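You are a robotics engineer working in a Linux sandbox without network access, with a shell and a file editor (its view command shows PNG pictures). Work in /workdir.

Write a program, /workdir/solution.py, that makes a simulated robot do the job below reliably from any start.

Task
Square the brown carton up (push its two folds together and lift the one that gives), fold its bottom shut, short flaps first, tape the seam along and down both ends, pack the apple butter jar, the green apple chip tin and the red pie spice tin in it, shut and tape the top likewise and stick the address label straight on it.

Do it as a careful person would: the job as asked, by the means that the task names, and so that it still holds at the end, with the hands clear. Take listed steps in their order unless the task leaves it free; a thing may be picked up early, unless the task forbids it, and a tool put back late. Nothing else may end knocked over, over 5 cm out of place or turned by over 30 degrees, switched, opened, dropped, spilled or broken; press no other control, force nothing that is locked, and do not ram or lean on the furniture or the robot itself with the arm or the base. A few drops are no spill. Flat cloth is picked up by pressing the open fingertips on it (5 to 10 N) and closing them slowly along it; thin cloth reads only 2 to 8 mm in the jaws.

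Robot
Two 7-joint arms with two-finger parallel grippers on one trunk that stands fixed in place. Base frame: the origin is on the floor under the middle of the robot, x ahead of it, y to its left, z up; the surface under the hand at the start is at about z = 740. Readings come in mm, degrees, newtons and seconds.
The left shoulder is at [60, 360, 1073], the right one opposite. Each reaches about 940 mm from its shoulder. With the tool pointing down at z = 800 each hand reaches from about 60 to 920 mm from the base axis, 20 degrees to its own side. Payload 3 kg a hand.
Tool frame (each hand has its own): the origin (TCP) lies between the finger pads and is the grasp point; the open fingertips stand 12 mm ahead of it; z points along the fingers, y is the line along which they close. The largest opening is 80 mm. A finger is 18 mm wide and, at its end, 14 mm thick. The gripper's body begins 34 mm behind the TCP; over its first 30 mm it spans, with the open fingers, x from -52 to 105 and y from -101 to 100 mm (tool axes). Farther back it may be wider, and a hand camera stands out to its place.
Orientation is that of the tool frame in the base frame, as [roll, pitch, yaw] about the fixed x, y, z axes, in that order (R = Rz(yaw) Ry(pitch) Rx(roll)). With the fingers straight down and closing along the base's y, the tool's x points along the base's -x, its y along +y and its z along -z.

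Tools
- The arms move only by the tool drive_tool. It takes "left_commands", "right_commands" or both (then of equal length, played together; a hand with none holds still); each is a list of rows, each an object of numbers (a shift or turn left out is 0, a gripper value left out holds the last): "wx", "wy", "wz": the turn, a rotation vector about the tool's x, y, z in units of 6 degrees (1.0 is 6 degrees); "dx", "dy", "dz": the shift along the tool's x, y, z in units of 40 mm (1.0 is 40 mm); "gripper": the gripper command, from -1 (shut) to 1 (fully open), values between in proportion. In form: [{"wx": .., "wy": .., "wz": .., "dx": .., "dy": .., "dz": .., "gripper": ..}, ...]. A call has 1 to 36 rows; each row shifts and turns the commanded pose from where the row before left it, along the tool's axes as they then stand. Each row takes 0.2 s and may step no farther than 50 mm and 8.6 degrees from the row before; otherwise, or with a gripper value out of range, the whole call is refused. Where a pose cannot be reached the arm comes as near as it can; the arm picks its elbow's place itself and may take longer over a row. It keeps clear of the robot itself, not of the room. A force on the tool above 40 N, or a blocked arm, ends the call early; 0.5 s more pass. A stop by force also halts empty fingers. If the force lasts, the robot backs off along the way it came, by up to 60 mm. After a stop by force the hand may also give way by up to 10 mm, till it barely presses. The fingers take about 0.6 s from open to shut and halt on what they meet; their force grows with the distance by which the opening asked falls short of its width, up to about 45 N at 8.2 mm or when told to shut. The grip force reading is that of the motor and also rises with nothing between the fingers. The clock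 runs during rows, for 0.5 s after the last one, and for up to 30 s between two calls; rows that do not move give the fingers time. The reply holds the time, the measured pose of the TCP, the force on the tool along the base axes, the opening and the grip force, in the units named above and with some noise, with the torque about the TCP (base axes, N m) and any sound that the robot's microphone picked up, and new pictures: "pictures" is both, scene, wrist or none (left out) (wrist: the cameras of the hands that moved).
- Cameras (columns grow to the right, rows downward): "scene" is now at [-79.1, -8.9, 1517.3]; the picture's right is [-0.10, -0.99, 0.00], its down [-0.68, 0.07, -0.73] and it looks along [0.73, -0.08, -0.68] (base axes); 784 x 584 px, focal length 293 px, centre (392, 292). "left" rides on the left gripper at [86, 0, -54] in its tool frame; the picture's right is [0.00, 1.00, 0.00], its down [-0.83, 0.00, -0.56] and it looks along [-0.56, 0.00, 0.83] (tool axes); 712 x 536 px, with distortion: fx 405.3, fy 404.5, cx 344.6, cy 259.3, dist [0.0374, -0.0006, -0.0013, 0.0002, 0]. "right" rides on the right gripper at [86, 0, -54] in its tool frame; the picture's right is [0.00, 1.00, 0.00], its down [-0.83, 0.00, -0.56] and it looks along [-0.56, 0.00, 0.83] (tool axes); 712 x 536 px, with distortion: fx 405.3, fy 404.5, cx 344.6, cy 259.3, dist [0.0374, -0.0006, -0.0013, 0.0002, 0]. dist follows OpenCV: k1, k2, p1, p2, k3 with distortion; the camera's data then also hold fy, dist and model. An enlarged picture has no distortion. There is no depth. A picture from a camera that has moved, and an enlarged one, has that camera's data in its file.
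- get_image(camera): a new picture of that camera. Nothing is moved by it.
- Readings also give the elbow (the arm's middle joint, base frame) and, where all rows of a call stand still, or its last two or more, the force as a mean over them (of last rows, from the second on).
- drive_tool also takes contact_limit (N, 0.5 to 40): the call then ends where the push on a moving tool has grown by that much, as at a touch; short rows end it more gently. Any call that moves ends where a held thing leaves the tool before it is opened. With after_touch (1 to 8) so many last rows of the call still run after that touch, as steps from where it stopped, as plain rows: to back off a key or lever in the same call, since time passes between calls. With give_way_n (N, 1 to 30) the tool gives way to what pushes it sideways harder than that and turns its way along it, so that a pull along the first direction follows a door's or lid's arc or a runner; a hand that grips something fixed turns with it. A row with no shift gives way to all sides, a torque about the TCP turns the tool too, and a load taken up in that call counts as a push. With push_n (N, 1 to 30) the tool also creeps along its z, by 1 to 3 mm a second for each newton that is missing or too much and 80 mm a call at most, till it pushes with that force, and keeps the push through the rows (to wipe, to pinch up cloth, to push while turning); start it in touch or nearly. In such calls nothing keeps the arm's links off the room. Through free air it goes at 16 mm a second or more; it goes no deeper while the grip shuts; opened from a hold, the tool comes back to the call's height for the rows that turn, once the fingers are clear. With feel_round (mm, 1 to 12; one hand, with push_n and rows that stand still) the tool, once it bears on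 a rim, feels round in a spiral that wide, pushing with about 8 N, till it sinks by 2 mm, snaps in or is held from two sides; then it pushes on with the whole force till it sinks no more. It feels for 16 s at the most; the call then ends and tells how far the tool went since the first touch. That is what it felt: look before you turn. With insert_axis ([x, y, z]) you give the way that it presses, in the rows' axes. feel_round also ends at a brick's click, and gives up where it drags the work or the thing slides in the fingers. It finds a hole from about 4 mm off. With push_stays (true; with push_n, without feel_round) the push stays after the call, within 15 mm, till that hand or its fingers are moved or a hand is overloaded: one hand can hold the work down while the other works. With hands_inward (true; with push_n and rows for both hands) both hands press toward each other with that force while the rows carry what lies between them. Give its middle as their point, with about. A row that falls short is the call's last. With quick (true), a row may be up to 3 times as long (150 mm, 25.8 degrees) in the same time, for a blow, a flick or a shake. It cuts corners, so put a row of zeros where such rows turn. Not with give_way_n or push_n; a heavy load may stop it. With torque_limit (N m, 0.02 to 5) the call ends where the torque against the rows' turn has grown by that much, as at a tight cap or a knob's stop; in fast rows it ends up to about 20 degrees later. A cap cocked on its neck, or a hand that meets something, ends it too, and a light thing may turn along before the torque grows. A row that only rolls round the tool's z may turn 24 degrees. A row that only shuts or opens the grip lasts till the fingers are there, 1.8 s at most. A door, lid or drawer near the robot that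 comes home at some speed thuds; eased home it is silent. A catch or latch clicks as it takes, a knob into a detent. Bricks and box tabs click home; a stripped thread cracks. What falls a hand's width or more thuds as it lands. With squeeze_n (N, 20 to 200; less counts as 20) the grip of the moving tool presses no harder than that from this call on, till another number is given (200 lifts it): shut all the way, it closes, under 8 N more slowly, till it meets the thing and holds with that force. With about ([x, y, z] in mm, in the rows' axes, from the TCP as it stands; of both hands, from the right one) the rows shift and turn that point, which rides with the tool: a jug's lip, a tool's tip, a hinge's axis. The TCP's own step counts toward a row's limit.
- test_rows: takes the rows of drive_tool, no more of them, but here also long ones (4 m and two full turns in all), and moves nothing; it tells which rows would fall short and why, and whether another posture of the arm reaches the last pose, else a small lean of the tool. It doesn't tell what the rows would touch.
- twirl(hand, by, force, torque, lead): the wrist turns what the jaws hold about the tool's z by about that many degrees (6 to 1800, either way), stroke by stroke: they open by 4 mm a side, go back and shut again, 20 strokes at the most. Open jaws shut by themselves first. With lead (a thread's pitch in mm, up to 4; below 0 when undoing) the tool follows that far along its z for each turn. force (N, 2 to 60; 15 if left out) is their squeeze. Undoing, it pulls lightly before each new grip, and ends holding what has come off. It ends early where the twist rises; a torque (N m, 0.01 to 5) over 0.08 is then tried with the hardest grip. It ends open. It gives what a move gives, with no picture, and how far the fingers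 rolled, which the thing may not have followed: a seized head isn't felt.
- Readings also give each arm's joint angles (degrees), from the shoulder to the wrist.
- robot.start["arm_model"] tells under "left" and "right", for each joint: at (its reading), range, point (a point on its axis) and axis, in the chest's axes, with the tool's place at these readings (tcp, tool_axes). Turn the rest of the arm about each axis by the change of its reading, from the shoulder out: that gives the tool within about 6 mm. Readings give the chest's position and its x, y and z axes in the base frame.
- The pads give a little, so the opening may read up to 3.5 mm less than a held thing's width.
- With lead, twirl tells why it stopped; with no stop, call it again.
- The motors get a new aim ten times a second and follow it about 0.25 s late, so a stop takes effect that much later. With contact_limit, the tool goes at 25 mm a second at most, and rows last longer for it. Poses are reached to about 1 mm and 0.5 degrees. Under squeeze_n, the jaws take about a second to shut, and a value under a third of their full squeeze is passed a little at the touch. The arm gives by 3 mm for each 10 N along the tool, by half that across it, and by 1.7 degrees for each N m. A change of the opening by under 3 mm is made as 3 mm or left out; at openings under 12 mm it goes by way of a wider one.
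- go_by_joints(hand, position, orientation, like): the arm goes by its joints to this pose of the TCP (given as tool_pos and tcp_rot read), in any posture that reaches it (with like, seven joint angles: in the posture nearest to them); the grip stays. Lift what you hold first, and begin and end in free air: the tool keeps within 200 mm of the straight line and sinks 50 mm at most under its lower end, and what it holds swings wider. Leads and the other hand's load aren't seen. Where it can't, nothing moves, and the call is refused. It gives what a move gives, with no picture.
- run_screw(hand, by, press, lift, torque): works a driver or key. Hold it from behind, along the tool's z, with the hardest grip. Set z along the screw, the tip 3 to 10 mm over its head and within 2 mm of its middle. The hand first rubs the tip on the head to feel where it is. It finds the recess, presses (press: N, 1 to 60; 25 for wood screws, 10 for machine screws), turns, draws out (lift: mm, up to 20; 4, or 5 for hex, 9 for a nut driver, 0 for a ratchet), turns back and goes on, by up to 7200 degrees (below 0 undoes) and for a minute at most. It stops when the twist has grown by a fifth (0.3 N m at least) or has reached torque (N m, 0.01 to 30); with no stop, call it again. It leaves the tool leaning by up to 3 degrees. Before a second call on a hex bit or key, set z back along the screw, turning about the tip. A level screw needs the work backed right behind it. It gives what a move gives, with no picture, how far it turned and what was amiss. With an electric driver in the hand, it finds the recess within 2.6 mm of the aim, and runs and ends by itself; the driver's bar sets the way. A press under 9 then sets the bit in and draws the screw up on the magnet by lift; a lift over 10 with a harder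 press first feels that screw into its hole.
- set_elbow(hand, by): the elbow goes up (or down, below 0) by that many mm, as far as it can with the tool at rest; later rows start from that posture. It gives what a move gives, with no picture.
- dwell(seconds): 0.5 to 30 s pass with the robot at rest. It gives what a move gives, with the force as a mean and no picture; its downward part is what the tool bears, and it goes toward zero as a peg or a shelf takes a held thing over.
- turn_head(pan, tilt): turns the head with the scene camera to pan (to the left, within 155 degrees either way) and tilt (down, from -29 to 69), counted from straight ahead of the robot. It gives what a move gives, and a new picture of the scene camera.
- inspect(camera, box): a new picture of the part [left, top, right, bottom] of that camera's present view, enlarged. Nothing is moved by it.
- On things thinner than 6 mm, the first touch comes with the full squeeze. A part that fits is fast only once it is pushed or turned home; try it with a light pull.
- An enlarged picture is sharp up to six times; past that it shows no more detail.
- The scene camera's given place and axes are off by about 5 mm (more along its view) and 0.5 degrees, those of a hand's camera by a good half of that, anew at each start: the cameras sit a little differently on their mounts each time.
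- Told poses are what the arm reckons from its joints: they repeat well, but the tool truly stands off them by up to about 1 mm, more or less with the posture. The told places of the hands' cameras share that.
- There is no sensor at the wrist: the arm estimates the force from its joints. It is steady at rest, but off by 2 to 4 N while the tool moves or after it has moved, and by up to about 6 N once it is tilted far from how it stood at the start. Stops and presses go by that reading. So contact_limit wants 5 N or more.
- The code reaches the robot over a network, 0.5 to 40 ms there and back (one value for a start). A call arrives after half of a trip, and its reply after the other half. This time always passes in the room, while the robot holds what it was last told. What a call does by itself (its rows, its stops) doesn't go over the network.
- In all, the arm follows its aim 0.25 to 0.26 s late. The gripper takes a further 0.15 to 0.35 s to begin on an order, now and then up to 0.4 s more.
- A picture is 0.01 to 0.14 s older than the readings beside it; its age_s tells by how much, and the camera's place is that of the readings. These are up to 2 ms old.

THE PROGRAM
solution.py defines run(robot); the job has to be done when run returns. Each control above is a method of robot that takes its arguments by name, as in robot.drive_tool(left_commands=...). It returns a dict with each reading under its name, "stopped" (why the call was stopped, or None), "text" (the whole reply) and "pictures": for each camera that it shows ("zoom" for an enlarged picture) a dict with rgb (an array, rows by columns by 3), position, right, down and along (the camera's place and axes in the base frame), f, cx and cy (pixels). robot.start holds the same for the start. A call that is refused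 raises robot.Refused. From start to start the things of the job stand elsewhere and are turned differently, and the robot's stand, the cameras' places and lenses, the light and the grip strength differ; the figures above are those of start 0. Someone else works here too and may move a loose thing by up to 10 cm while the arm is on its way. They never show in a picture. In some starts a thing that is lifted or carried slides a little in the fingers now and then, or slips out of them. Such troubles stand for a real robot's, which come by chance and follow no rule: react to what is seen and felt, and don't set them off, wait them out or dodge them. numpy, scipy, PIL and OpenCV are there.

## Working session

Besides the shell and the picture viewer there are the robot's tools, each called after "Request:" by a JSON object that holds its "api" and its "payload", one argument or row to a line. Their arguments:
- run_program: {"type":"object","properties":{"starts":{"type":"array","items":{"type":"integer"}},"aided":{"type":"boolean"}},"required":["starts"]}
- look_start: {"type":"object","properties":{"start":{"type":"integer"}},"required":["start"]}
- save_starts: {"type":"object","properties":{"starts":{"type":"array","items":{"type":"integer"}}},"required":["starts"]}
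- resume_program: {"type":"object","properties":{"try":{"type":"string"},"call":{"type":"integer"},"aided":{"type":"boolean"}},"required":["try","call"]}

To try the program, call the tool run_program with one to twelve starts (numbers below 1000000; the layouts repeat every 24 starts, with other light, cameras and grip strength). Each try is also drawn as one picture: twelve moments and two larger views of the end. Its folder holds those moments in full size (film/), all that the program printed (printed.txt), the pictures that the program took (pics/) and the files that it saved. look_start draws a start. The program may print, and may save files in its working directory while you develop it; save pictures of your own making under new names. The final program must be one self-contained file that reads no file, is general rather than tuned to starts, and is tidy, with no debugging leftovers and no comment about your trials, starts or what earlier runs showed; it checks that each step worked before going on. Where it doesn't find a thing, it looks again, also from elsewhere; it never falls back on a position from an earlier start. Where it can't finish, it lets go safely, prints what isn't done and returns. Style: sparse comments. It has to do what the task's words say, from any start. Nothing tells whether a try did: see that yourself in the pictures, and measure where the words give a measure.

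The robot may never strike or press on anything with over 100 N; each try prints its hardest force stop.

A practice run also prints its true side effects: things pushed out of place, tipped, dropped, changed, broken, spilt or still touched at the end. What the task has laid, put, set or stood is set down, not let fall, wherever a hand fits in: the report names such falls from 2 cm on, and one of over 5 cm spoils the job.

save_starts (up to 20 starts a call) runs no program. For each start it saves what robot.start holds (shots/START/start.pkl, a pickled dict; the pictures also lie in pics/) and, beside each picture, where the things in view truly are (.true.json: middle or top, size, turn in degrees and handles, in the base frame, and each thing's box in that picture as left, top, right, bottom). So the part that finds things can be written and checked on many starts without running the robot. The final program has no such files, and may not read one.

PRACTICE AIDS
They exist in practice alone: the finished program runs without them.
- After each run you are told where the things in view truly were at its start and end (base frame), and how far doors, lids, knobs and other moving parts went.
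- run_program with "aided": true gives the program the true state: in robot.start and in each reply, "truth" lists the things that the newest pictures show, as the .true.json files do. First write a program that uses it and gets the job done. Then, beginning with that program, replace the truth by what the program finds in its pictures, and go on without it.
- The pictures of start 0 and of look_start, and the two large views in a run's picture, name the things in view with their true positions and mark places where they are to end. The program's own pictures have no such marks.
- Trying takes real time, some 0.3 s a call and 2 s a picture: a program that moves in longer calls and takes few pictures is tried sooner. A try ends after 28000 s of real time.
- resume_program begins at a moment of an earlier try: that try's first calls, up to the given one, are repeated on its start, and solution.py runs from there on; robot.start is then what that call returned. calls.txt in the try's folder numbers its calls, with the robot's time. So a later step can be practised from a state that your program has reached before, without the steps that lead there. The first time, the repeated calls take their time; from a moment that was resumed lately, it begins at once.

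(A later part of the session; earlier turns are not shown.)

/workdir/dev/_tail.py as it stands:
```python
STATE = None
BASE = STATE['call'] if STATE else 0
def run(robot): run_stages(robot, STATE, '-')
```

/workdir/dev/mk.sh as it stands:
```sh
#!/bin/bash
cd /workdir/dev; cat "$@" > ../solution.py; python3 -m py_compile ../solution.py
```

```bash
cd /workdir && ls && cat mk.sh go.sh x.sh && wc -l src/*
```

```text
__pycache__
aik.py
bak
dev
ds.py
go.sh
kin.py
lg.sh
lib.py
mk.sh
mont.py
pics
runs
shots
solution.py
src
start0
t1.py
t10.py
t11.py
t12.py
t13.py
t2.py
t3.py
t4.py
t5.py
t6.py
t7.py
t8.py
t9.py
tools.py
v
x.sh
#!/bin/sh
# mk.sh [extra dev files] : builds solution.py from src/ (plus dev files)
cd /workdir; cat src/[a-z]_*.py "$@" > solution.py
python3 -m py_compile solution.py
#!/bin/sh
# go.sh [last stage|-] [state json] : dev build
cd /workdir
{ if [ -n "$2" ]; then echo "STATE = _json.loads('''$(cat $2)''')"; else echo "STATE = None"; fi
  echo "BASE = STATE['call'] if STATE else 0"
  echo "def run(robot): run_stages(robot, STATE, '$1')"; } > dev/_tail.py
./mk.sh dev/log.py dev/_tail.py
[ -n "$2" ] && grep -o '"call": [0-9]*' $2; true
#!/bin/sh
# x.sh dev/file.py state.json : runs exp(job) from that state
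cd /workdir; { echo "STATE = _json.loads('''$(cat $2)''')"; echo "BASE = STATE['call']"
cat <<'F'
def run(robot):
    job = Job(Spy(robot)); restore(job, STATE)
    try: exp(job)
    except Exception as t: print('FAILED', repr(t)); log(_tb.format_exc())
F
} > dev/_tail.py; ./mk.sh dev/log.py $1 dev/_tail.py; grep -o '"call": [0-9]*' $2
  125 src/a_math.py
   97 src/b_things.py
  299 src/c_eyes.py
  199 src/d_arms.py
   78 src/e_sight.py
  267 src/f_job.py
  197 src/g_square.py
  126 src/h_close.py
  261 src/i_tape.py
  158 src/j_pack.py
  121 src/k_label.py
   33 src/z_run.py
 1961 total
```

```bash
cd /workdir && ./mk.sh && cat src/a_math.py src/b_things.py src/c_eyes.py
```

```text
"""Squares up a flat carton, tapes its bottom, packs it, tapes its top and labels it.

Lengths are in mm, angles in degrees, forces in N, all in the robot's base frame.
"""
import contextlib
import itertools
import math
import re
from collections import Counter, namedtuple
from functools import partial

import cv2
import numpy as np
from scipy.spatial.transform import Rotation

X, Y, Z = np.eye(3)
HANDS = ('left', 'right')
TABLE = 740.0


class Trouble(Exception):
    """A step that did not work."""


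class OutOfReach(Trouble):
    """A move that the arm could not make."""


# ---------------------------------------------------------------- geometry

def V(*values):
    return np.array(values, float)


def sin(degrees):
    return math.sin(math.radians(degrees))


def cos(degrees):
    return math.cos(math.radians(degrees))


def wrap(degrees, period=360):
    return (degrees + period / 2) % period - period / 2


def unit(v):
    return v / np.linalg.norm(v, axis=-1, keepdims=True)


def heading(azimuth):
    return V(cos(azimuth), sin(azimuth), 0)


def azimuth_of(v):
    return math.degrees(math.atan2(v[1], v[0]))


def level(p, z=TABLE):
    return V(p[0], p[1], z)


def apart(p, q):
    return math.hypot(p[0] - q[0], p[1] - q[1])


def rot(axis, degrees):
    return Rotation.from_rotvec(unit(axis) * math.radians(degrees)).as_matrix()


def pose(p=(0, 0, 0), R=np.eye(3)):
    T = np.eye(4)
    T[:3, :3], T[:3, 3] = R, p
    return T


def inverse(T):
    return pose(-T[:3, :3].T @ T[:3, 3], T[:3, :3].T)


def carry(T, points):
    return np.asarray(points, float) @ T[:3, :3].T + T[:3, 3]


def shifted(T, d):
    return pose(T[:3, 3] + d, T[:3, :3])


def turned(T, point, axis, degrees):
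    R = rot(axis, degrees)
    return pose(point + R @ (T[:3, 3] - point), R @ T[:3, :3])


def aim(z, x):
    """Tool axes with the fingers along z and the camera's side as near to x as can be."""
    z = unit(z)
    x = unit(x - (x @ z) * z)
    return np.column_stack([x, np.cross(z, x), z])


def down(azimuth):
    return aim(-Z, heading(azimuth))


def gap(A, B):
    turn = Rotation.from_matrix(A[:3, :3].T @ B[:3, :3]).magnitude()
    return np.linalg.norm(A[:3, 3] - B[:3, 3]), math.degrees(turn)


def between(A, B, t):
    w = Rotation.from_matrix(A[:3, :3].T @ B[:3, :3]).as_rotvec()
    return pose(A[:3, 3] + t * (B[:3, 3] - A[:3, 3]), A[:3, :3] @ Rotation.from_rotvec(w * t).as_matrix())


def standing(place, z=TABLE):
    """The frame of a thing at place = (x, y, azimuth)."""
    return pose(level(place, z), rot(Z, place[2]))


def block(xs, ys, zs):
    return np.array([(x, y, z) for x in xs for y in ys for z in zs], float)


def drum(centre, radius, zs):
    return np.array([level(centre, z) + radius * heading(a) for z in zs for a in range(0, 360, 12)])


# ---------------------------------------------------------------- the things

HALF_LENGTH, HALF_WIDTH, CARD = 101.7, 71.7, 3.4
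LONG_HINGE, SHORT_HINGE, FLAP = 51.0, 47.3, 70.3
FAR, LEFT, NEAR, RIGHT = range(4)
OPEN, SPREAD, SPRUNG, SHUT = V(0, 0, 0, 0), V(0, -48, 0, -48), V(85, 41, 85, 41), V(90, 90, 90, 90)
LABEL_Z = TABLE + 75

# along: its place on the carton's length; tilt: how the hand leans to keep off the short flaps
Good = namedtuple('Good', 'name colour body_colour radius height lid_radius lid_height along tilt')
GOODS = (Good('apple butter jar', 'gold', 'warm', 26, 66, 24.5, 13, 64, -19),
         Good('green apple chip tin', 'green', 'green', 27, 70, 27, 24, -55, 35),
         Good('red pie spice tin', 'red', 'red', 22, 55, 22, 22, 5, 3))
OPEN_CARTON = namedtuple('Obstacle', 'radius height')(140, 175)


def carton(corner=90, plus=OPEN, minus=OPEN):
    """Walls and flaps as slabs about the carton's middle: x along the long walls, z through the tube.

    corner is the angle between the walls. plus and minus give how far the flaps at either end of z
    are folded in, for the walls at +x, +y, -x and -y.
    """
    slant = 70 * heading(corner)
    corners = [100 * X - slant, 100 * X + slant, -100 * X + slant, -100 * X - slant]
    slabs = []
    for i in range(4):
        a, b = corners[i], corners[(i + 1) % 4]
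        along, half = unit(b - a), np.linalg.norm(b - a) / 2
        out = np.cross(along, Z)
        middle = (a + b) / 2 + out * CARD / 2
        hinge = LONG_HINGE if i % 2 else SHORT_HINGE
        skin = (-CARD / 2, CARD / 2)
        slabs.append(middle + block((-half, half), skin, (-hinge, hinge)) @ np.array([along, out, Z]))
        for up, folded in ((Z, plus[i]), (-Z, minus[i])):
            axes = np.array([along, cos(folded) * out + sin(folded) * up, cos(folded) * up - sin(folded) * out])
            slabs.append(middle + hinge * up + block((3 - half, half - 3), skin, (0, FLAP)) @ axes)
    return slabs


def placed(T, solids):
    return [carry(T, solid) for solid in solids]


def lying_carton(place, corner):
    """On a long wall; place gives the tube's middle and the way from the left fold to the right one."""
    return placed(standing(place, TABLE + CARD + 70 * sin(corner)) @ pose(R=rot(X, 90)), carton(corner))


def flat_carton(place):
    return lying_carton(place, 2)


def standing_carton(place, flaps, corner, bottom_up):
    """Bottom up, it stands on its open top flaps; else on its shut bottom."""
    z = TABLE + LONG_HINGE + (FLAP if bottom_up else CARD / 2)
    return placed(standing(place, z), carton(corner, flaps, OPEN if bottom_up else SHUT))


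def carton_on_end(place, flaps):
    """Standing on a short wall, its shut bottom ahead."""
    return placed(standing(place, TABLE + HALF_LENGTH + CARD / 2) @ pose(R=rot(Y, 90)), carton(90, SHUT, flaps))


def lid(good, place):
    return [drum(place, good.lid_radius, (TABLE + good.height - good.lid_height, TABLE + good.height - 0.5))]


def fallen_frame(good, place):
    """place gives the middle of a good that lies on its side, and the way from its lid to its foot."""
    return standing(place, TABLE + good.radius) @ pose(good.height / 2 * X, rot(Y, -90))


def fallen_good(good, place):
    """Its parts on either side of the paper band."""
    top = drum((0, 0), good.lid_radius, (0.6 * good.height, good.height - 0.5))
    return placed(fallen_frame(good, place), [top, drum((0, 0), good.radius, (1, 13))])


def gun_frame(place):
    """x runs from the handle to the roller, y to the side of the roll."""
    return standing(place, TABLE + 29)


def gun_red_parts(place):
    handle = np.vstack([block((-150.5, -18.5), (-24.6, -12.2), (-14, 10)), block((-146.5, -22.5), (-28.6, -8.2), (-14, 10)),
                        block((-146.5, -22.5), (-24.6, -12.2), (-18, 14))])
    return placed(gun_frame(place), [handle, drum((37.1, 9), 37.6, (24,))])


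def label_sheet(place):
    return placed(standing(place, LABEL_Z), [block((-57, 57), (-38, 38), (0,))])


def feeder_outline(label):
    return carry(standing(label), block((-34, 86), (-59, 59), (0,)))


# ---------------------------------------------------------------- pictures

class Lens:
    """What is learnt about a camera: the table's colour in it and the error of its told place."""

    def __init__(self, mm, degrees):
        self.grey = V(150, 150, 150)
        self.error = np.zeros(6)
        self.doubt = V(mm, mm, mm, degrees, degrees, degrees)


class View:
    def __init__(self, picture, lens):
        self.lens, self.f, self.centre = lens, picture['f'], V(picture['cx'], picture['cy'])
        rgb = np.ascontiguousarray(picture['rgb'], np.uint8)
        if picture.get('dist') is not None:
            def matrix(fy):
                return np.array([[self.f, 0, picture['cx']], [0, fy, picture['cy']], [0, 0, 1]], float)
            rgb = cv2.undistort(rgb, matrix(picture['fy']), V(*picture['dist']), None, matrix(self.f))
        self.rgb = cv2.GaussianBlur(rgb.astype(np.float32), (0, 0), 0.7)
        self.size = V(rgb.shape[1], rgb.shape[0])
        axes = np.column_stack([picture['right'], picture['down'], picture['along']])
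        self.told = pose(picture['position'], Rotation.from_matrix(axes).as_matrix())

    def frame(self):
        error = self.lens.error
        return self.told @ pose(error[:3], Rotation.from_rotvec(error[3:], degrees=True).as_matrix())

    def project(self, points):
        p = carry(inverse(self.frame()), points)
        return self.centre + self.f * p[..., :2] / np.maximum(p[..., 2:], 1)

    def shows(self, uv, border=0):
        return ((uv >= border) & (uv <= self.size - 1 - border)).all(-1)

    def pixels_per_mm(self, point):
        return self.f / np.linalg.norm(point - self.told[:3, 3])

    def tone(self, colour):
        """How much each pixel is of that colour, from 0 to 1."""
        r, g, b = np.moveaxis(self.rgb / self.lens.grey.astype(np.float32), -1, 0)
        total = r + g + b + 0.4

        def ramp(value, low, high):
            return np.clip((value - low) / (high - low), 0, 1)

        warm = (r - b) / total
        if colour == 'warm':
            return ramp(warm, 0.06, 0.14)
        if colour == 'card':
            return ramp(warm, 0.04, 0.15) * ramp((g - b) / total, 0.01, 0.05)
        if colour == 'gold':
            return ramp((np.minimum(r, g) - b) / total, 0.13, 0.21) * ramp(g / (r + 0.01), 0.66, 0.74)
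        if colour == 'green':
            return ramp((g - np.maximum(r, b)) / total, 0.03, 0.15)
        if colour == 'red':
            return ramp((r - 1.6 * np.maximum(g, b)) / total, 0.03, 0.2)
        if colour == 'white':
            return ramp(np.minimum(r, np.minimum(g, b)), 0.3, 1.8)
        if colour == 'paper':
            return ramp(warm, 0.02, 0.04) * ramp(warm, 0.13, 0.11) * ramp(g, 0.85, 1.0)
        if colour == 'dim':
            return ramp(g, 0.8, 0.72) * ramp(warm, 0.13, 0.1)
        if colour == 'dark':
            return ramp(g, 0.6, 0.5) * ramp(warm, 0.015, -0.015)
        return ramp(abs(warm), 0.06, 0.04) * ramp(g, 0.72, 0.8)

    def learn_grey(self, points):
        """Takes the commonest colour at these points for the table's."""
        uv = self.project(points)
        colours = sample(self.rgb, uv[self.shows(uv, 4)][None])[0] + 1
        casts = colours / colours.sum(1, keepdims=True)
        plain = np.linalg.norm(casts - 1 / 3, axis=1) < 0.07
        near = np.linalg.norm(casts - np.median(casts[plain], axis=0), axis=1) < 0.015
        self.lens.grey = np.median(colours[near], axis=0)


def sample(image, uv):
    uv = uv.astype(np.float32)
    return cv2.remap(image, uv[..., 0], uv[..., 1], cv2.INTER_LINEAR, borderValue=0)


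class Plan:
    """A level grid of points, for seeing a picture from straight above."""

    def __init__(self, xs, ys, z, cell=2):
        self.xs, self.ys, self.cell = np.arange(*xs, cell), np.arange(*ys, cell), cell
        self.points = block(self.xs, self.ys, (z,)).reshape(len(self.xs), len(self.ys), 3)

    def tone(self, view, colour):
        return sample(view.tone(colour), view.project(self.points))

    def blobs(self, mask, least, opening=6, closing=0):
        """The points of each patch of at least that area, largest first."""
        mask = mask.astype(np.uint8)
        for operation, mm in ((cv2.MORPH_CLOSE, closing), (cv2.MORPH_OPEN, opening)):
            mask = cv2.morphologyEx(mask, operation, np.ones((int(mm / self.cell) | 1,) * 2, np.uint8))
        _, labels, stats, _ = cv2.connectedComponentsWithStats(mask, connectivity=4)
        areas = stats[1:, cv2.CC_STAT_AREA] * self.cell ** 2
        return [self.points[labels == i + 1][:, :2] for i in np.argsort(-areas) if areas[i] >= least]


def rectangle(points):
    """Middle, azimuth of the long side, length and width of the least rectangle round the points."""
    middle, (a, b), azimuth = cv2.minAreaRect(points.astype(np.float32))
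    return V(*middle), azimuth + (90 if b > a else 0), max(a, b), min(a, b)


def silhouette(view, solids):
    cover = np.zeros(view.rgb.shape[:2], np.uint8)
    for solid in solids:
        hull = cv2.convexHull(np.clip(view.project(solid), -2e3, 4e3).astype(np.float32))
        cv2.fillConvexPoly(cover, np.round(hull * 16).astype(np.int32), 1, shift=4)
    return cover


class Outline:
    """Points on the outline of convex solids, each matched to the picture's nearest falling edge."""

    def __init__(self, view, tone, solids, reach):
        self.view, corners = view, np.vstack(solids)
        self.scale = view.pixels_per_mm(corners.mean(0))
        uv = view.project(corners)
        spacing = max(3, np.ptp(uv, axis=0).sum() / 150)
        rows, first = [], 0
        for solid in solids:
            hull = first + cv2.convexHull(uv[first:first + len(solid)].astype(np.float32), returnPoints=False)[:, 0]
            for i, j in zip(hull, np.roll(hull, -1)):
                n = min(200, int(np.linalg.norm(uv[j] - uv[i]) / spacing + 0.7))
                rows += [(i, j, (k + 0.5) / n) for k in range(n)]
            first += len(solid)
        rows = np.array(rows).reshape(-1, 3)
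        self.i, self.j, self.t = rows[:, 0].astype(int), rows[:, 1].astype(int), rows[:, 2:]
        self.normal = unit(uv[self.j] - uv[self.i])[:, ::-1] * V(1, -1)
        here = self.points(corners)
        beyond = here[:, None] + V(2, 2 + 4 * self.scale)[:, None] * self.normal[:, None]
        keep = view.shows(here, 8) & ~sample(silhouette(view, solids), beyond).any(1)
        self.count = max(keep.sum(), 1)
        offsets = np.arange(-reach * self.scale - 2, reach * self.scale + 2.1, 0.5)
        profile = sample(tone, here[:, None] + offsets[:, None] * self.normal[:, None])
        fall, offsets = np.maximum(profile[:, :-6] - profile[:, 6:], 0), offsets[3:-3]
        peak = (fall * (1 - 0.4 * abs(offsets) / offsets[-1])).argmax(1)
        strength = fall[np.arange(len(fall)), peak]
        weight = np.maximum(fall - strength[:, None] / 2, 0) * (abs(offsets - offsets[peak, None]) < 3.1) + 1e-9
        self.edge = here + ((weight @ offsets) / weight.sum(1))[:, None] * self.normal
        self.keep = keep & (strength > 0.25 * np.ptp(np.percentile(profile, (5, 95))) + 0.04) & view.shows(self.edge, 6)

    def points(self, corners):
        return self.view.project(corners[self.i] * (1 - self.t) + corners[self.j] * self.t)

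    def misfit(self, corners):
        return ((self.points(corners) - self.edge) * self.normal).sum(1)[self.keep] / self.scale


def fit(shape, start, views, colour, reaches=(14, 6, 3, 2), lenses=(), doubt=30):
    """Fits the parameters of shape, and the errors of the given lenses, to its outline in the views.

    Returns the parameters and the share of the outline that matches, in the worst view.
    """
    n, tones = len(start), [view.tone(colour) for view in views]
    prior = np.concatenate([start, np.zeros(6 * len(lenses))])
    doubts = np.concatenate([np.broadcast_to(doubt, n)] + [lens.doubt for lens in lenses])
    p = np.concatenate([start] + [lens.error for lens in lenses])

    def corners(q):
        for k, lens in enumerate(lenses):
            lens.error = q[n + 6 * k:n + 6 * k + 6]
        return np.vstack(shape(q[:n]))

    def misfit(q):
        points = corners(q)
        return np.concatenate([outline.misfit(points) for outline in outlines])

    for reach in reaches:
        outlines = [Outline(view, tone, shape(p[:n]), reach) for view, tone in zip(views, tones)]
        r = misfit(p)
        J = np.column_stack([(misfit(p + 0.05 * axis) - r) / 0.05 for axis in np.eye(len(p))])
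        step = np.zeros(len(p))
        for width in np.geomspace(reach, reach / 4, 5):
            weighted = J.T * (0.4 / (1 + ((r + J @ step) / width) ** 2))
            step = np.linalg.solve(weighted @ J + np.diag(doubts ** -2.0), -weighted @ r - (p - prior) / doubts ** 2)
        p = p + step
        points = corners(p)
    return p[:n], min((abs(o.misfit(points)) < 1.2 + 0.7 / o.scale).sum() / o.count for o in outlines)


def best_fit(shape, starts, view, colour, least, **options):
    fits = [fit(shape, start, [view], colour, **options) for start in starts]
    place, share = max(fits, key=lambda f: f[1], default=(None, 0))
    return place if share >= least else None


def share_of(view, colour, points):
    return float(sample(view.tone(colour), view.project(points)[None]).mean())


# ---------------------------------------------------------------- finding things

Table = namedtuple('Table', 'front left leaflet')


def find_table(view):
    view.learn_grey(Plan((560, 800), (-560, 480), TABLE, 8).points.reshape(-1, 3))
    plan = Plan((200, 1150), (-700, 900), TABLE, 4)
    bare, dim = plan.tone(view, 'table') > 0.5, plan.tone(view, 'dim') > 0.5
    ahead = abs(plan.ys) < 300
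    under = (dim[:, ahead].sum(1) > 4 * bare[:, ahead].sum(1)) & (dim[:, ahead].mean(1) > 0.35) & (plan.xs < 640)
    front = plan.xs[under].max(initial=plan.xs[0]) + 8
    strip = bare[(plan.xs > front + 10) & (plan.xs < front + 100)].mean(0) > 0.3
    off = np.convolve(strip, np.ones(20), 'full')[19:] == 0
    left = plan.ys[np.argmax(off & (plan.ys > 350))] - 4
    behind = (plan.points[..., 0] > front + 250) & (plan.points[..., 0] < front + 620) & (abs(plan.points[..., 1]) < 450)
    sheets = plan.blobs((plan.tone(view, 'paper') > 0.5) & behind, 8000, 20, 12)
    leaflet = cv2.convexHull(sheets[0].astype(np.float32))[:, 0] if sheets else None
    return Table(front, left, leaflet)


def table_plan(table, z):
    return Plan((table.front - 70, table.front + 600), (table.left - 1320, table.left + 10), z)


def find_flat_carton(view, table):
    """The slots between the upper layer's flaps lie nearer to the left fold, which tells the ends apart."""
    def slots(place):
        across = [*range(-110, -60, 3), *range(60, 110, 3)]
        points = carry(standing(place, TABLE + 12), block(range(-44, -15), across, (0,))).reshape(29, -1, 3)
        shades = sample(view.rgb[..., 0], view.project(points)).mean(1)
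        return 1 - shades.min() / (np.median(shades) + 1)

    plan = table_plan(table, TABLE + 9)
    card = (plan.tone(view, 'card') > 0.5) & (plan.points[..., 0] > table.front - 15)
    for blob in plan.blobs(card, 45000, 30, 10)[:2]:
        middle, azimuth, _, _ = rectangle(blob)
        starts = [V(*middle, wrap(azimuth + turn)) for turn in (0, 90, 180, 270)]
        fits = [fit(flat_carton, start, [view], 'card', (25, 14, 6, 3, 2)) for start in starts]
        place, share = max(fits, key=lambda f: min(f[1], 0.5) + slots(f[0]))
        if share > 0.4 and slots(place) > 0.15:
            return place
    return None


def find_good(view, table, good, gun):
    """Its place (x, y) if it stands, or (x, y, azimuth) if it has fallen over."""
    def patches(z, least, opening):
        plan = table_plan(table, TABLE + z)
        middles = [blob.mean(0) for blob in plan.blobs(plan.tone(view, good.colour) > 0.5, least, opening)]
        return [p for p in middles if apart(p, gun) > 170][:5]

    def band(T, z, colour):
        facing = azimuth_of(carry(inverse(T), view.told[:3, 3]))
        return share_of(view, colour, carry(T, [good.radius * heading(facing + a) + z * Z for a in range(-40, 41, 10)]))

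    def banded(place):
        T, depth = fallen_frame(good, place), good.lid_height - 4.5
        lid_first = band(T, good.height - depth, good.colour) > band(T, depth, good.colour) + 0.3
        return lid_first and band(T, 8, good.body_colour) > band(T, 24, good.body_colour) + 0.2

    upright = best_fit(partial(lid, good), patches(good.height - 8, 900, 14), view, good.colour, 0.6)
    if upright is not None and band(pose(level(upright)), 8, good.body_colour) > 0.3:
        return upright
    starts = [V(*p + 20 * heading(a)[:2], a) for p in patches(good.radius + 10, 200, 6)[:3] for a in range(0, 360, 30)]
    fits = [fit(partial(fallen_good, good), start, [view], good.body_colour, (20, 12, 6, 3, 2)) for start in starts]
    place, share = max((f for f in fits if banded(f[0])), key=lambda f: f[1], default=(None, 0))
    return place if share > (0.5 if upright is None else 0.7) else upright


def find_gun(view, table):
    plan = table_plan(table, TABLE + 50)
    blobs = plan.blobs(plan.tone(view, 'red') > 0.5, 1500, 8)[:6]
    starts = []
    for hub in blobs:
        for handle in blobs:
            way = hub.mean(0) - handle.mean(0)
            if 100 < np.linalg.norm(way) < 165 and rectangle(handle)[2] > 100:
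                azimuth = azimuth_of(way) + wrap(rectangle(handle)[1] - azimuth_of(way), 180)
                starts.append(V(*(hub.mean(0) - (rot(Z, azimuth) @ V(37, 9, 0))[:2]), azimuth))
    return best_fit(gun_red_parts, starts, view, 'red', 0.6)


def find_label(view, table):
    """The label's middle and the azimuth from its free end to the end that lies on the feeder."""
    plan = table_plan(table, LABEL_Z)
    dark, white = plan.tone(view, 'dark') > 0.5, plan.tone(view, 'white')
    for feeder in plan.blobs(dark & (plan.points[..., 0] > table.front + 5), 3000, 8, 6)[:4]:
        hull = cv2.convexHull(feeder.astype(np.float32))
        if cv2.contourArea(hull) > 35000:
            continue
        near = np.linalg.norm(plan.points[..., :2] - hull[:, 0].mean(0), axis=-1) < 130
        for sheet in plan.blobs(near & (white > 0.85 * np.percentile(white[near], 95)), 4000, 10, 14)[:1]:
            middle, azimuth, _, _ = rectangle(sheet)
            place = best_fit(label_sheet, [V(*middle, azimuth)], view, 'white', 0.6, reaches=(5, 3, 2))
            if place is not None:
                ends = [share_of(view, 'dark', carry(standing(place, LABEL_Z), block((x,), range(-45, 46, 5), (0,))))
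                        + share_of(view, 'dark', carry(standing(place, LABEL_Z), block((x * 0.8,), (-48, 48), (0,))))
                        for x in (-66, 66)]
                return V(*place[:2], wrap(place[2] + (0 if ends[1] > ends[0] else 180)))
    return None
```

```bash
cd /workdir && cat src/d_arms.py src/e_sight.py
```

```text
# ---------------------------------------------------------------- the arms

SHOULDER = V(60, -360, 1073)  # the right one; the left arm and its joint angles are its mirror image
LOWEST = V(-164, -99, -164, 6, -164, -33, -209)
HIGHEST = V(164, 99, 164, 174, 164, 179, 119)
HOME = {'left': pose((450, 450, 1050), down(180)), 'right': pose((450, -450, 1050), down(180))}
ASIDE = pose((280, -740, 1150), down(120))  # where the right hand waits while the left one works on its side
HOME_JOINTS = V(-13, -25, 0, 147, 0, 58, -13)
GIVE = 0.45  # mm that the arm yields for each newton
TIP = 12  # from the TCP to the fingertips


def postures(hand, T):
    """The elbow-up joint angles that reach T, and how far each set stays from its limits."""
    def dot(a, b):
        return (a * b).sum(-1, keepdims=True)

    def angle(a, b, axis):
        return np.arctan2(dot(np.cross(a, b), axis), dot(a, b))

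    if hand == 'left':
        T = np.diag([1, -1, 1, 1]) @ T @ np.diag([1, -1, 1, 1])
    q7 = np.radians(np.arange(LOWEST[6], HIGHEST[6], 3))[:, None]
    x, y, z = T[:3, :3].T
    offset = np.sin(q7) * y - np.cos(q7) * x
    wrist = T[:3, 3] - 210.4 * z - 88 * offset
    back = SHOULDER - wrist
    span, upper, fore = np.sqrt(dot(back, back)), math.hypot(316, 82.5), math.hypot(384, 82.5)
    found = []
    with np.errstate(invalid='ignore'):
        q4 = (2 * math.pi - math.atan2(316, 82.5) - math.atan2(384, 82.5)
              - np.arccos((upper ** 2 + fore ** 2 - span ** 2) / (2 * upper * fore)))
        off_line = np.arccos((fore ** 2 + span ** 2 - upper ** 2) / (2 * fore * span)) + math.atan2(82.5, 384)
        spread = np.arccos(-np.cos(off_line) * span / np.hypot(dot(back, z), dot(back, offset)))
        for side in (1, -1):
            q6 = (np.arctan2(dot(back, offset), dot(back, z)) + side * spread + math.pi / 2) % math.tau - math.pi / 2
            forearm = np.cos(q6) * z + np.sin(q6) * offset
            inward = unit(back - dot(back, forearm) * forearm)
            upper_arm, elbow_axis = np.cos(q4) * forearm - np.sin(q4) * inward, np.cross(forearm, inward)
            lean = np.where(upper_arm[:, :1] < 0, -1, 1)
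            q1 = np.arctan2(lean * upper_arm[:, 1:2], lean * upper_arm[:, :1])
            q3 = angle(np.hstack([-np.sin(q1), np.cos(q1), 0 * q1]), elbow_axis, upper_arm)
            q5 = angle(elbow_axis, np.cross(offset, z), forearm)
            found.append(np.degrees(np.hstack([q1, lean * np.arccos(upper_arm[:, 2:]), q3, q4, q5, q6, q7])))
    q = np.vstack(found)
    q = q[np.isfinite(q).all(1)]
    q = q[(abs(q[:, 1]) < 92) & (abs(q[:, 2]) < 110)]
    return q, np.minimum(np.minimum(q - LOWEST, HIGHEST - q).min(1), q[:, 3] - 30)


def leeway(hand, *poses):
    """Degrees to the nearest joint limit at the worst of the poses, in postures like the usual one."""
    def best(q, margin):
        return margin[(abs(q[:, 2]) < 45) & (abs(q[:, 4]) < 100)].max(initial=-1)
    return min(best(*postures(hand, T)) for T in poses)


def wrist_over(hand, T):
    """The leeway and the joint angles of the best posture with the wrist turned over and the elbow out."""
    return max(((margin, q.tolist()) for q, margin in zip(*postures(hand, T)) if q[4] < -60 and min(q[1], q[2]) > 0),
               default=(-90, HOME_JOINTS))


class Arms:
    def __init__(self, robot):
        self.robot, self.last, self.heard = robot, robot.start, Counter()
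        self.aimed = {hand: self.pose(hand) for hand in HANDS}

    def pose(self, hand):
        turn = Rotation.from_euler('xyz', self.last[hand + '_tcp_rot'], degrees=True)
        return pose(self.last[hand + '_tool_pos'], turn.as_matrix())

    def force(self, hand):
        return V(*self.last[hand + '_force'])

    def opening(self, hand):
        return self.last[hand + '_opening']

    def squeeze(self, hand):
        return self.last[hand + '_grasp_force']

    def joints(self, hand):
        return V(*self.last[hand + '_joint angles'])

    def call(self, name, **arguments):
        try:
            self.last = getattr(self.robot, name)(**arguments)
        except self.robot.Refused as refusal:
            raise OutOfReach(f'the robot refused a move ({refusal})') from None
        self.heard.update(re.findall(r'\b(?:rip|snap)\b', self.last['text']))
        return self.last

    def sync(self, *hands):
        for hand in hands or HANDS:
            self.aimed[hand] = self.pose(hand)

    def rows(self, ways, step, turn):
        """Rows of equal number that take each hand through its poses."""
        rows, now = {hand: [] for hand in ways}, dict(self.aimed)
        for leg in range(max(map(len, ways.values()))):
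            goal = {hand: way[leg] if leg < len(way) else now[hand] for hand, way in ways.items()}
            gaps = [gap(now[hand], goal[hand]) for hand in ways]
            n = max(1, math.ceil(max(max(mm / step, degrees / turn) for mm, degrees in gaps) - 1e-6))
            for hand in ways:
                path = [between(now[hand], goal[hand], k / n) for k in range(n + 1)]
                for A, B in zip(path, path[1:]):
                    D = inverse(A) @ B
                    values = [*D[:3, 3] / 40, *Rotation.from_matrix(D[:3, :3]).as_rotvec(degrees=True) / 6]
                    rows[hand].append(dict(zip(('dx', 'dy', 'dz', 'wx', 'wy', 'wz'), map(float, values))))
            now.update(goal)
        return rows, now

    def move(self, left=None, right=None, step=40, turn=8, jaws=None, wait=0, **options):
        """Takes one or both hands through poses, at most step mm and turn degrees in a row.

        Returns whether a contact_limit ended the move; any other stop is trouble.
        """
        jaws = jaws or {}
        ways = {hand: [] for hand in jaws}
        for hand, way in zip(HANDS, (left, right)):
            if way is not None:
                ways[hand] = [way] if isinstance(way, np.ndarray) else list(way)
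        rows, goal = self.rows(ways, step, turn)
        for hand in ways:
            rows[hand] += [{'dx': 0.0} for _ in range(max(wait, 0 if rows[hand] else 1))]
            if hand in jaws:
                rows[hand][0]['gripper'] = float(np.clip(jaws[hand] / 40 - 1, -1, 1))
        for first in range(0, len(rows[hand]), 36):
            reply = self.call('drive_tool', **{h + '_commands': rows[h][first:first + 36] for h in ways}, **options)
            if 'out of reach' in reply['text']:
                self.sync(*ways)
                raise OutOfReach('a pose was out of reach')
            if reply['stopped']:
                self.sync(*ways)
                if 'contact_limit' not in options:
                    raise Trouble(reply['stopped'])
                return True
        for hand in ways:
            along = goal[hand][:3, 2]
            crept = (self.pose(hand) - goal[hand])[:3, 3] @ along + GIVE * options.get('push_n', 0)
            self.aimed[hand] = shifted(goal[hand], crept * along) if 'push_n' in options else goal[hand]
        return False

    def go(self, hand, way, jaws=None, **options):
        return self.move(**{hand: way}, jaws=None if jaws is None else {hand: jaws}, **options)

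    def grip(self, hand, opening, wait=2):
        self.move(jaws={hand: opening}, wait=wait)
        return self.opening(hand)

    def reaches(self, hand, way):
        rows, _ = self.rows({hand: way}, 60, 20)
        return 'fall short' not in self.robot.test_rows(**{hand + '_commands': rows[hand]})['text']

    def swing(self, hand, T, like):
        """Goes through free air to T, into the posture nearest to those joint angles."""
        orientation = Rotation.from_matrix(T[:3, :3]).as_euler('xyz', degrees=True)
        reply = self.call('go_by_joints', hand=hand, position=T[:3, 3].tolist(), orientation=orientation.tolist(),
                          like=[float(q) for q in like])
        self.sync(hand)
        if reply['stopped']:
            raise Trouble(reply['stopped'])

    def home(self, *hands):
        """Rises clear of the work and goes to the side, where the head camera sees past the arm."""
        def away(hand):
            return max(gap(self.pose(hand), HOME[hand])) > 4

        hands, ways = hands or HANDS, {}
        for hand in filter(away, hands):
            T = self.aimed[hand]
            if apart(T[:3, 3], HOME[hand][:3, 3]) > 20 and T[2, 3] < 1010:
                ways[hand] = [pose(level(T[:3, 3], 1020), T[:3, :3])]
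            if abs(self.joints(hand)[4]) < 75:
                ways[hand] = ways.get(hand, []) + [HOME[hand]]
        if ways:
            with contextlib.suppress(OutOfReach):
                self.move(**ways, wait=1)
            self.sync(*ways)
        for hand in hands:
            if away(hand) or abs(self.joints(hand) - HOME_JOINTS).max() > 30:
                self.swing(hand, HOME[hand], HOME_JOINTS)

    def let_go(self):
        """Sets down whatever a hand holds, opens both and takes them clear, as far as they will go."""
        self.sync()
        for hand in HANDS:
            with contextlib.suppress(Trouble):
                T = self.aimed[hand]
                if self.squeeze(hand) > 12 and self.opening(hand) > 1.2:
                    self.go(hand, pose(level(T[:3, 3], TABLE + 35), T[:3, :3]), step=5, contact_limit=6)
                    self.grip(hand, self.opening(hand) + 20)
                if apart(T[:3, 3], HOME[hand][:3, 3]) > 20:
                    self.go(hand, shifted(self.aimed[hand], -60 * T[:3, 2]), step=10)
        for hand in HANDS:
            with contextlib.suppress(Trouble):
                self.home(hand)


# ---------------------------------------------------------------- looking

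def camera_over(point, height, back, azimuth=180):
    """A hand pose whose camera is that far above the table and looks at the point from that azimuth."""
    return pose(level(point, TABLE + height - 54) + (back - 86) * heading(azimuth), down(azimuth))


class Eyes:
    def __init__(self, arms):
        self.arms = arms
        self.lenses = {'scene': Lens(6, 0.6), 'left': Lens(3, 0.35), 'right': Lens(3, 0.35)}
        self.wide = self.table = None

    def look(self, camera):
        return View(self.arms.robot.get_image(camera=camera)['pictures'][camera], self.lenses[camera])

    def zoom(self, points):
        """An enlarged picture from the head that takes in these points."""
        uv = self.wide.project(points)
        size = self.wide.size
        half = size * np.clip((np.ptp(uv, axis=0) / size).max(), 1 / 6, 1) / 2
        middle = np.clip((uv.min(0) + uv.max(0)) / 2, half, size - half)
        reply = self.arms.robot.inspect(camera='scene', box=[*(middle - half).tolist(), *(middle + half).tolist()])
        return View(reply['pictures']['zoom'], self.lenses['scene'])

    def zoom_at(self, point, radius, height=0):
        return self.zoom(level(point) + block((-radius, radius), (-radius, radius), (0, height)))

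    def zoom_across(self, right, left):
        return self.zoom(block((self.table.front - 20, self.table.front + 560), (right, left), (TABLE,)))

    def look_over(self, hand, point, height, back, azimuth=180):
        self.arms.go(hand, camera_over(point, height, back, azimuth), jaws=80, wait=2)
        return self.look(hand)

    def survey(self):
        """Finds the table and the flat carton, and uses the carton to true up all three cameras."""
        for pan, tilt in ((0, 45), (0, 52), (8, 40)):
            reply = self.arms.call('turn_head', pan=pan, tilt=tilt)
            self.wide = View(reply['pictures']['scene'], self.lenses['scene'])
            self.table = find_table(self.wide)
            place = find_flat_carton(self.wide, self.table)
            if place is not None:
                break
        else:
            raise Trouble('the flat carton is not to be seen')
        views = [self.zoom_at(place, 210)]
        around = Plan((self.table.front + 10, place[0] + 200), (place[1] - 350, place[1] + 350), TABLE, 8).points
        for hand, side in (('left', 105), ('right', 255)):
            views += [self.look_over(hand, place, 360, 200, azimuth) for azimuth in (180, side)]
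            views[-2].learn_grey(around.reshape(-1, 3))
            self.arms.home(hand)
        lenses = list(self.lenses.values())
        place, share = fit(flat_carton, place, views, 'card', (28, 14, 6, 3, 2, 2), lenses)
        if share < 0.7:
            for lens in lenses:
                lens.error = np.zeros(6)
            raise Trouble('the cameras do not agree on where the carton lies')
        self.table = find_table(self.wide)
        return place

    def search(self, name, finder, hand):
        """Looks for a thing with the head, and then from above with that hand."""
        table, side = self.table, 1 if hand == 'left' else -1
        self.arms.home()
        halves = [(-150, table.left), (table.left - 1300, 0)][::side]
        for half in halves:
            place = finder(self.zoom_across(*half), table)
            if place is not None:
                return place
        for y in (500, 250, 0):
            place = finder(self.look_over(hand, (min(table.front + 230, 760), side * y), 380, 230), table)
            if place is not None:
                self.arms.home(hand)
                return place
        raise Trouble(f'the {name} is not to be seen')
```

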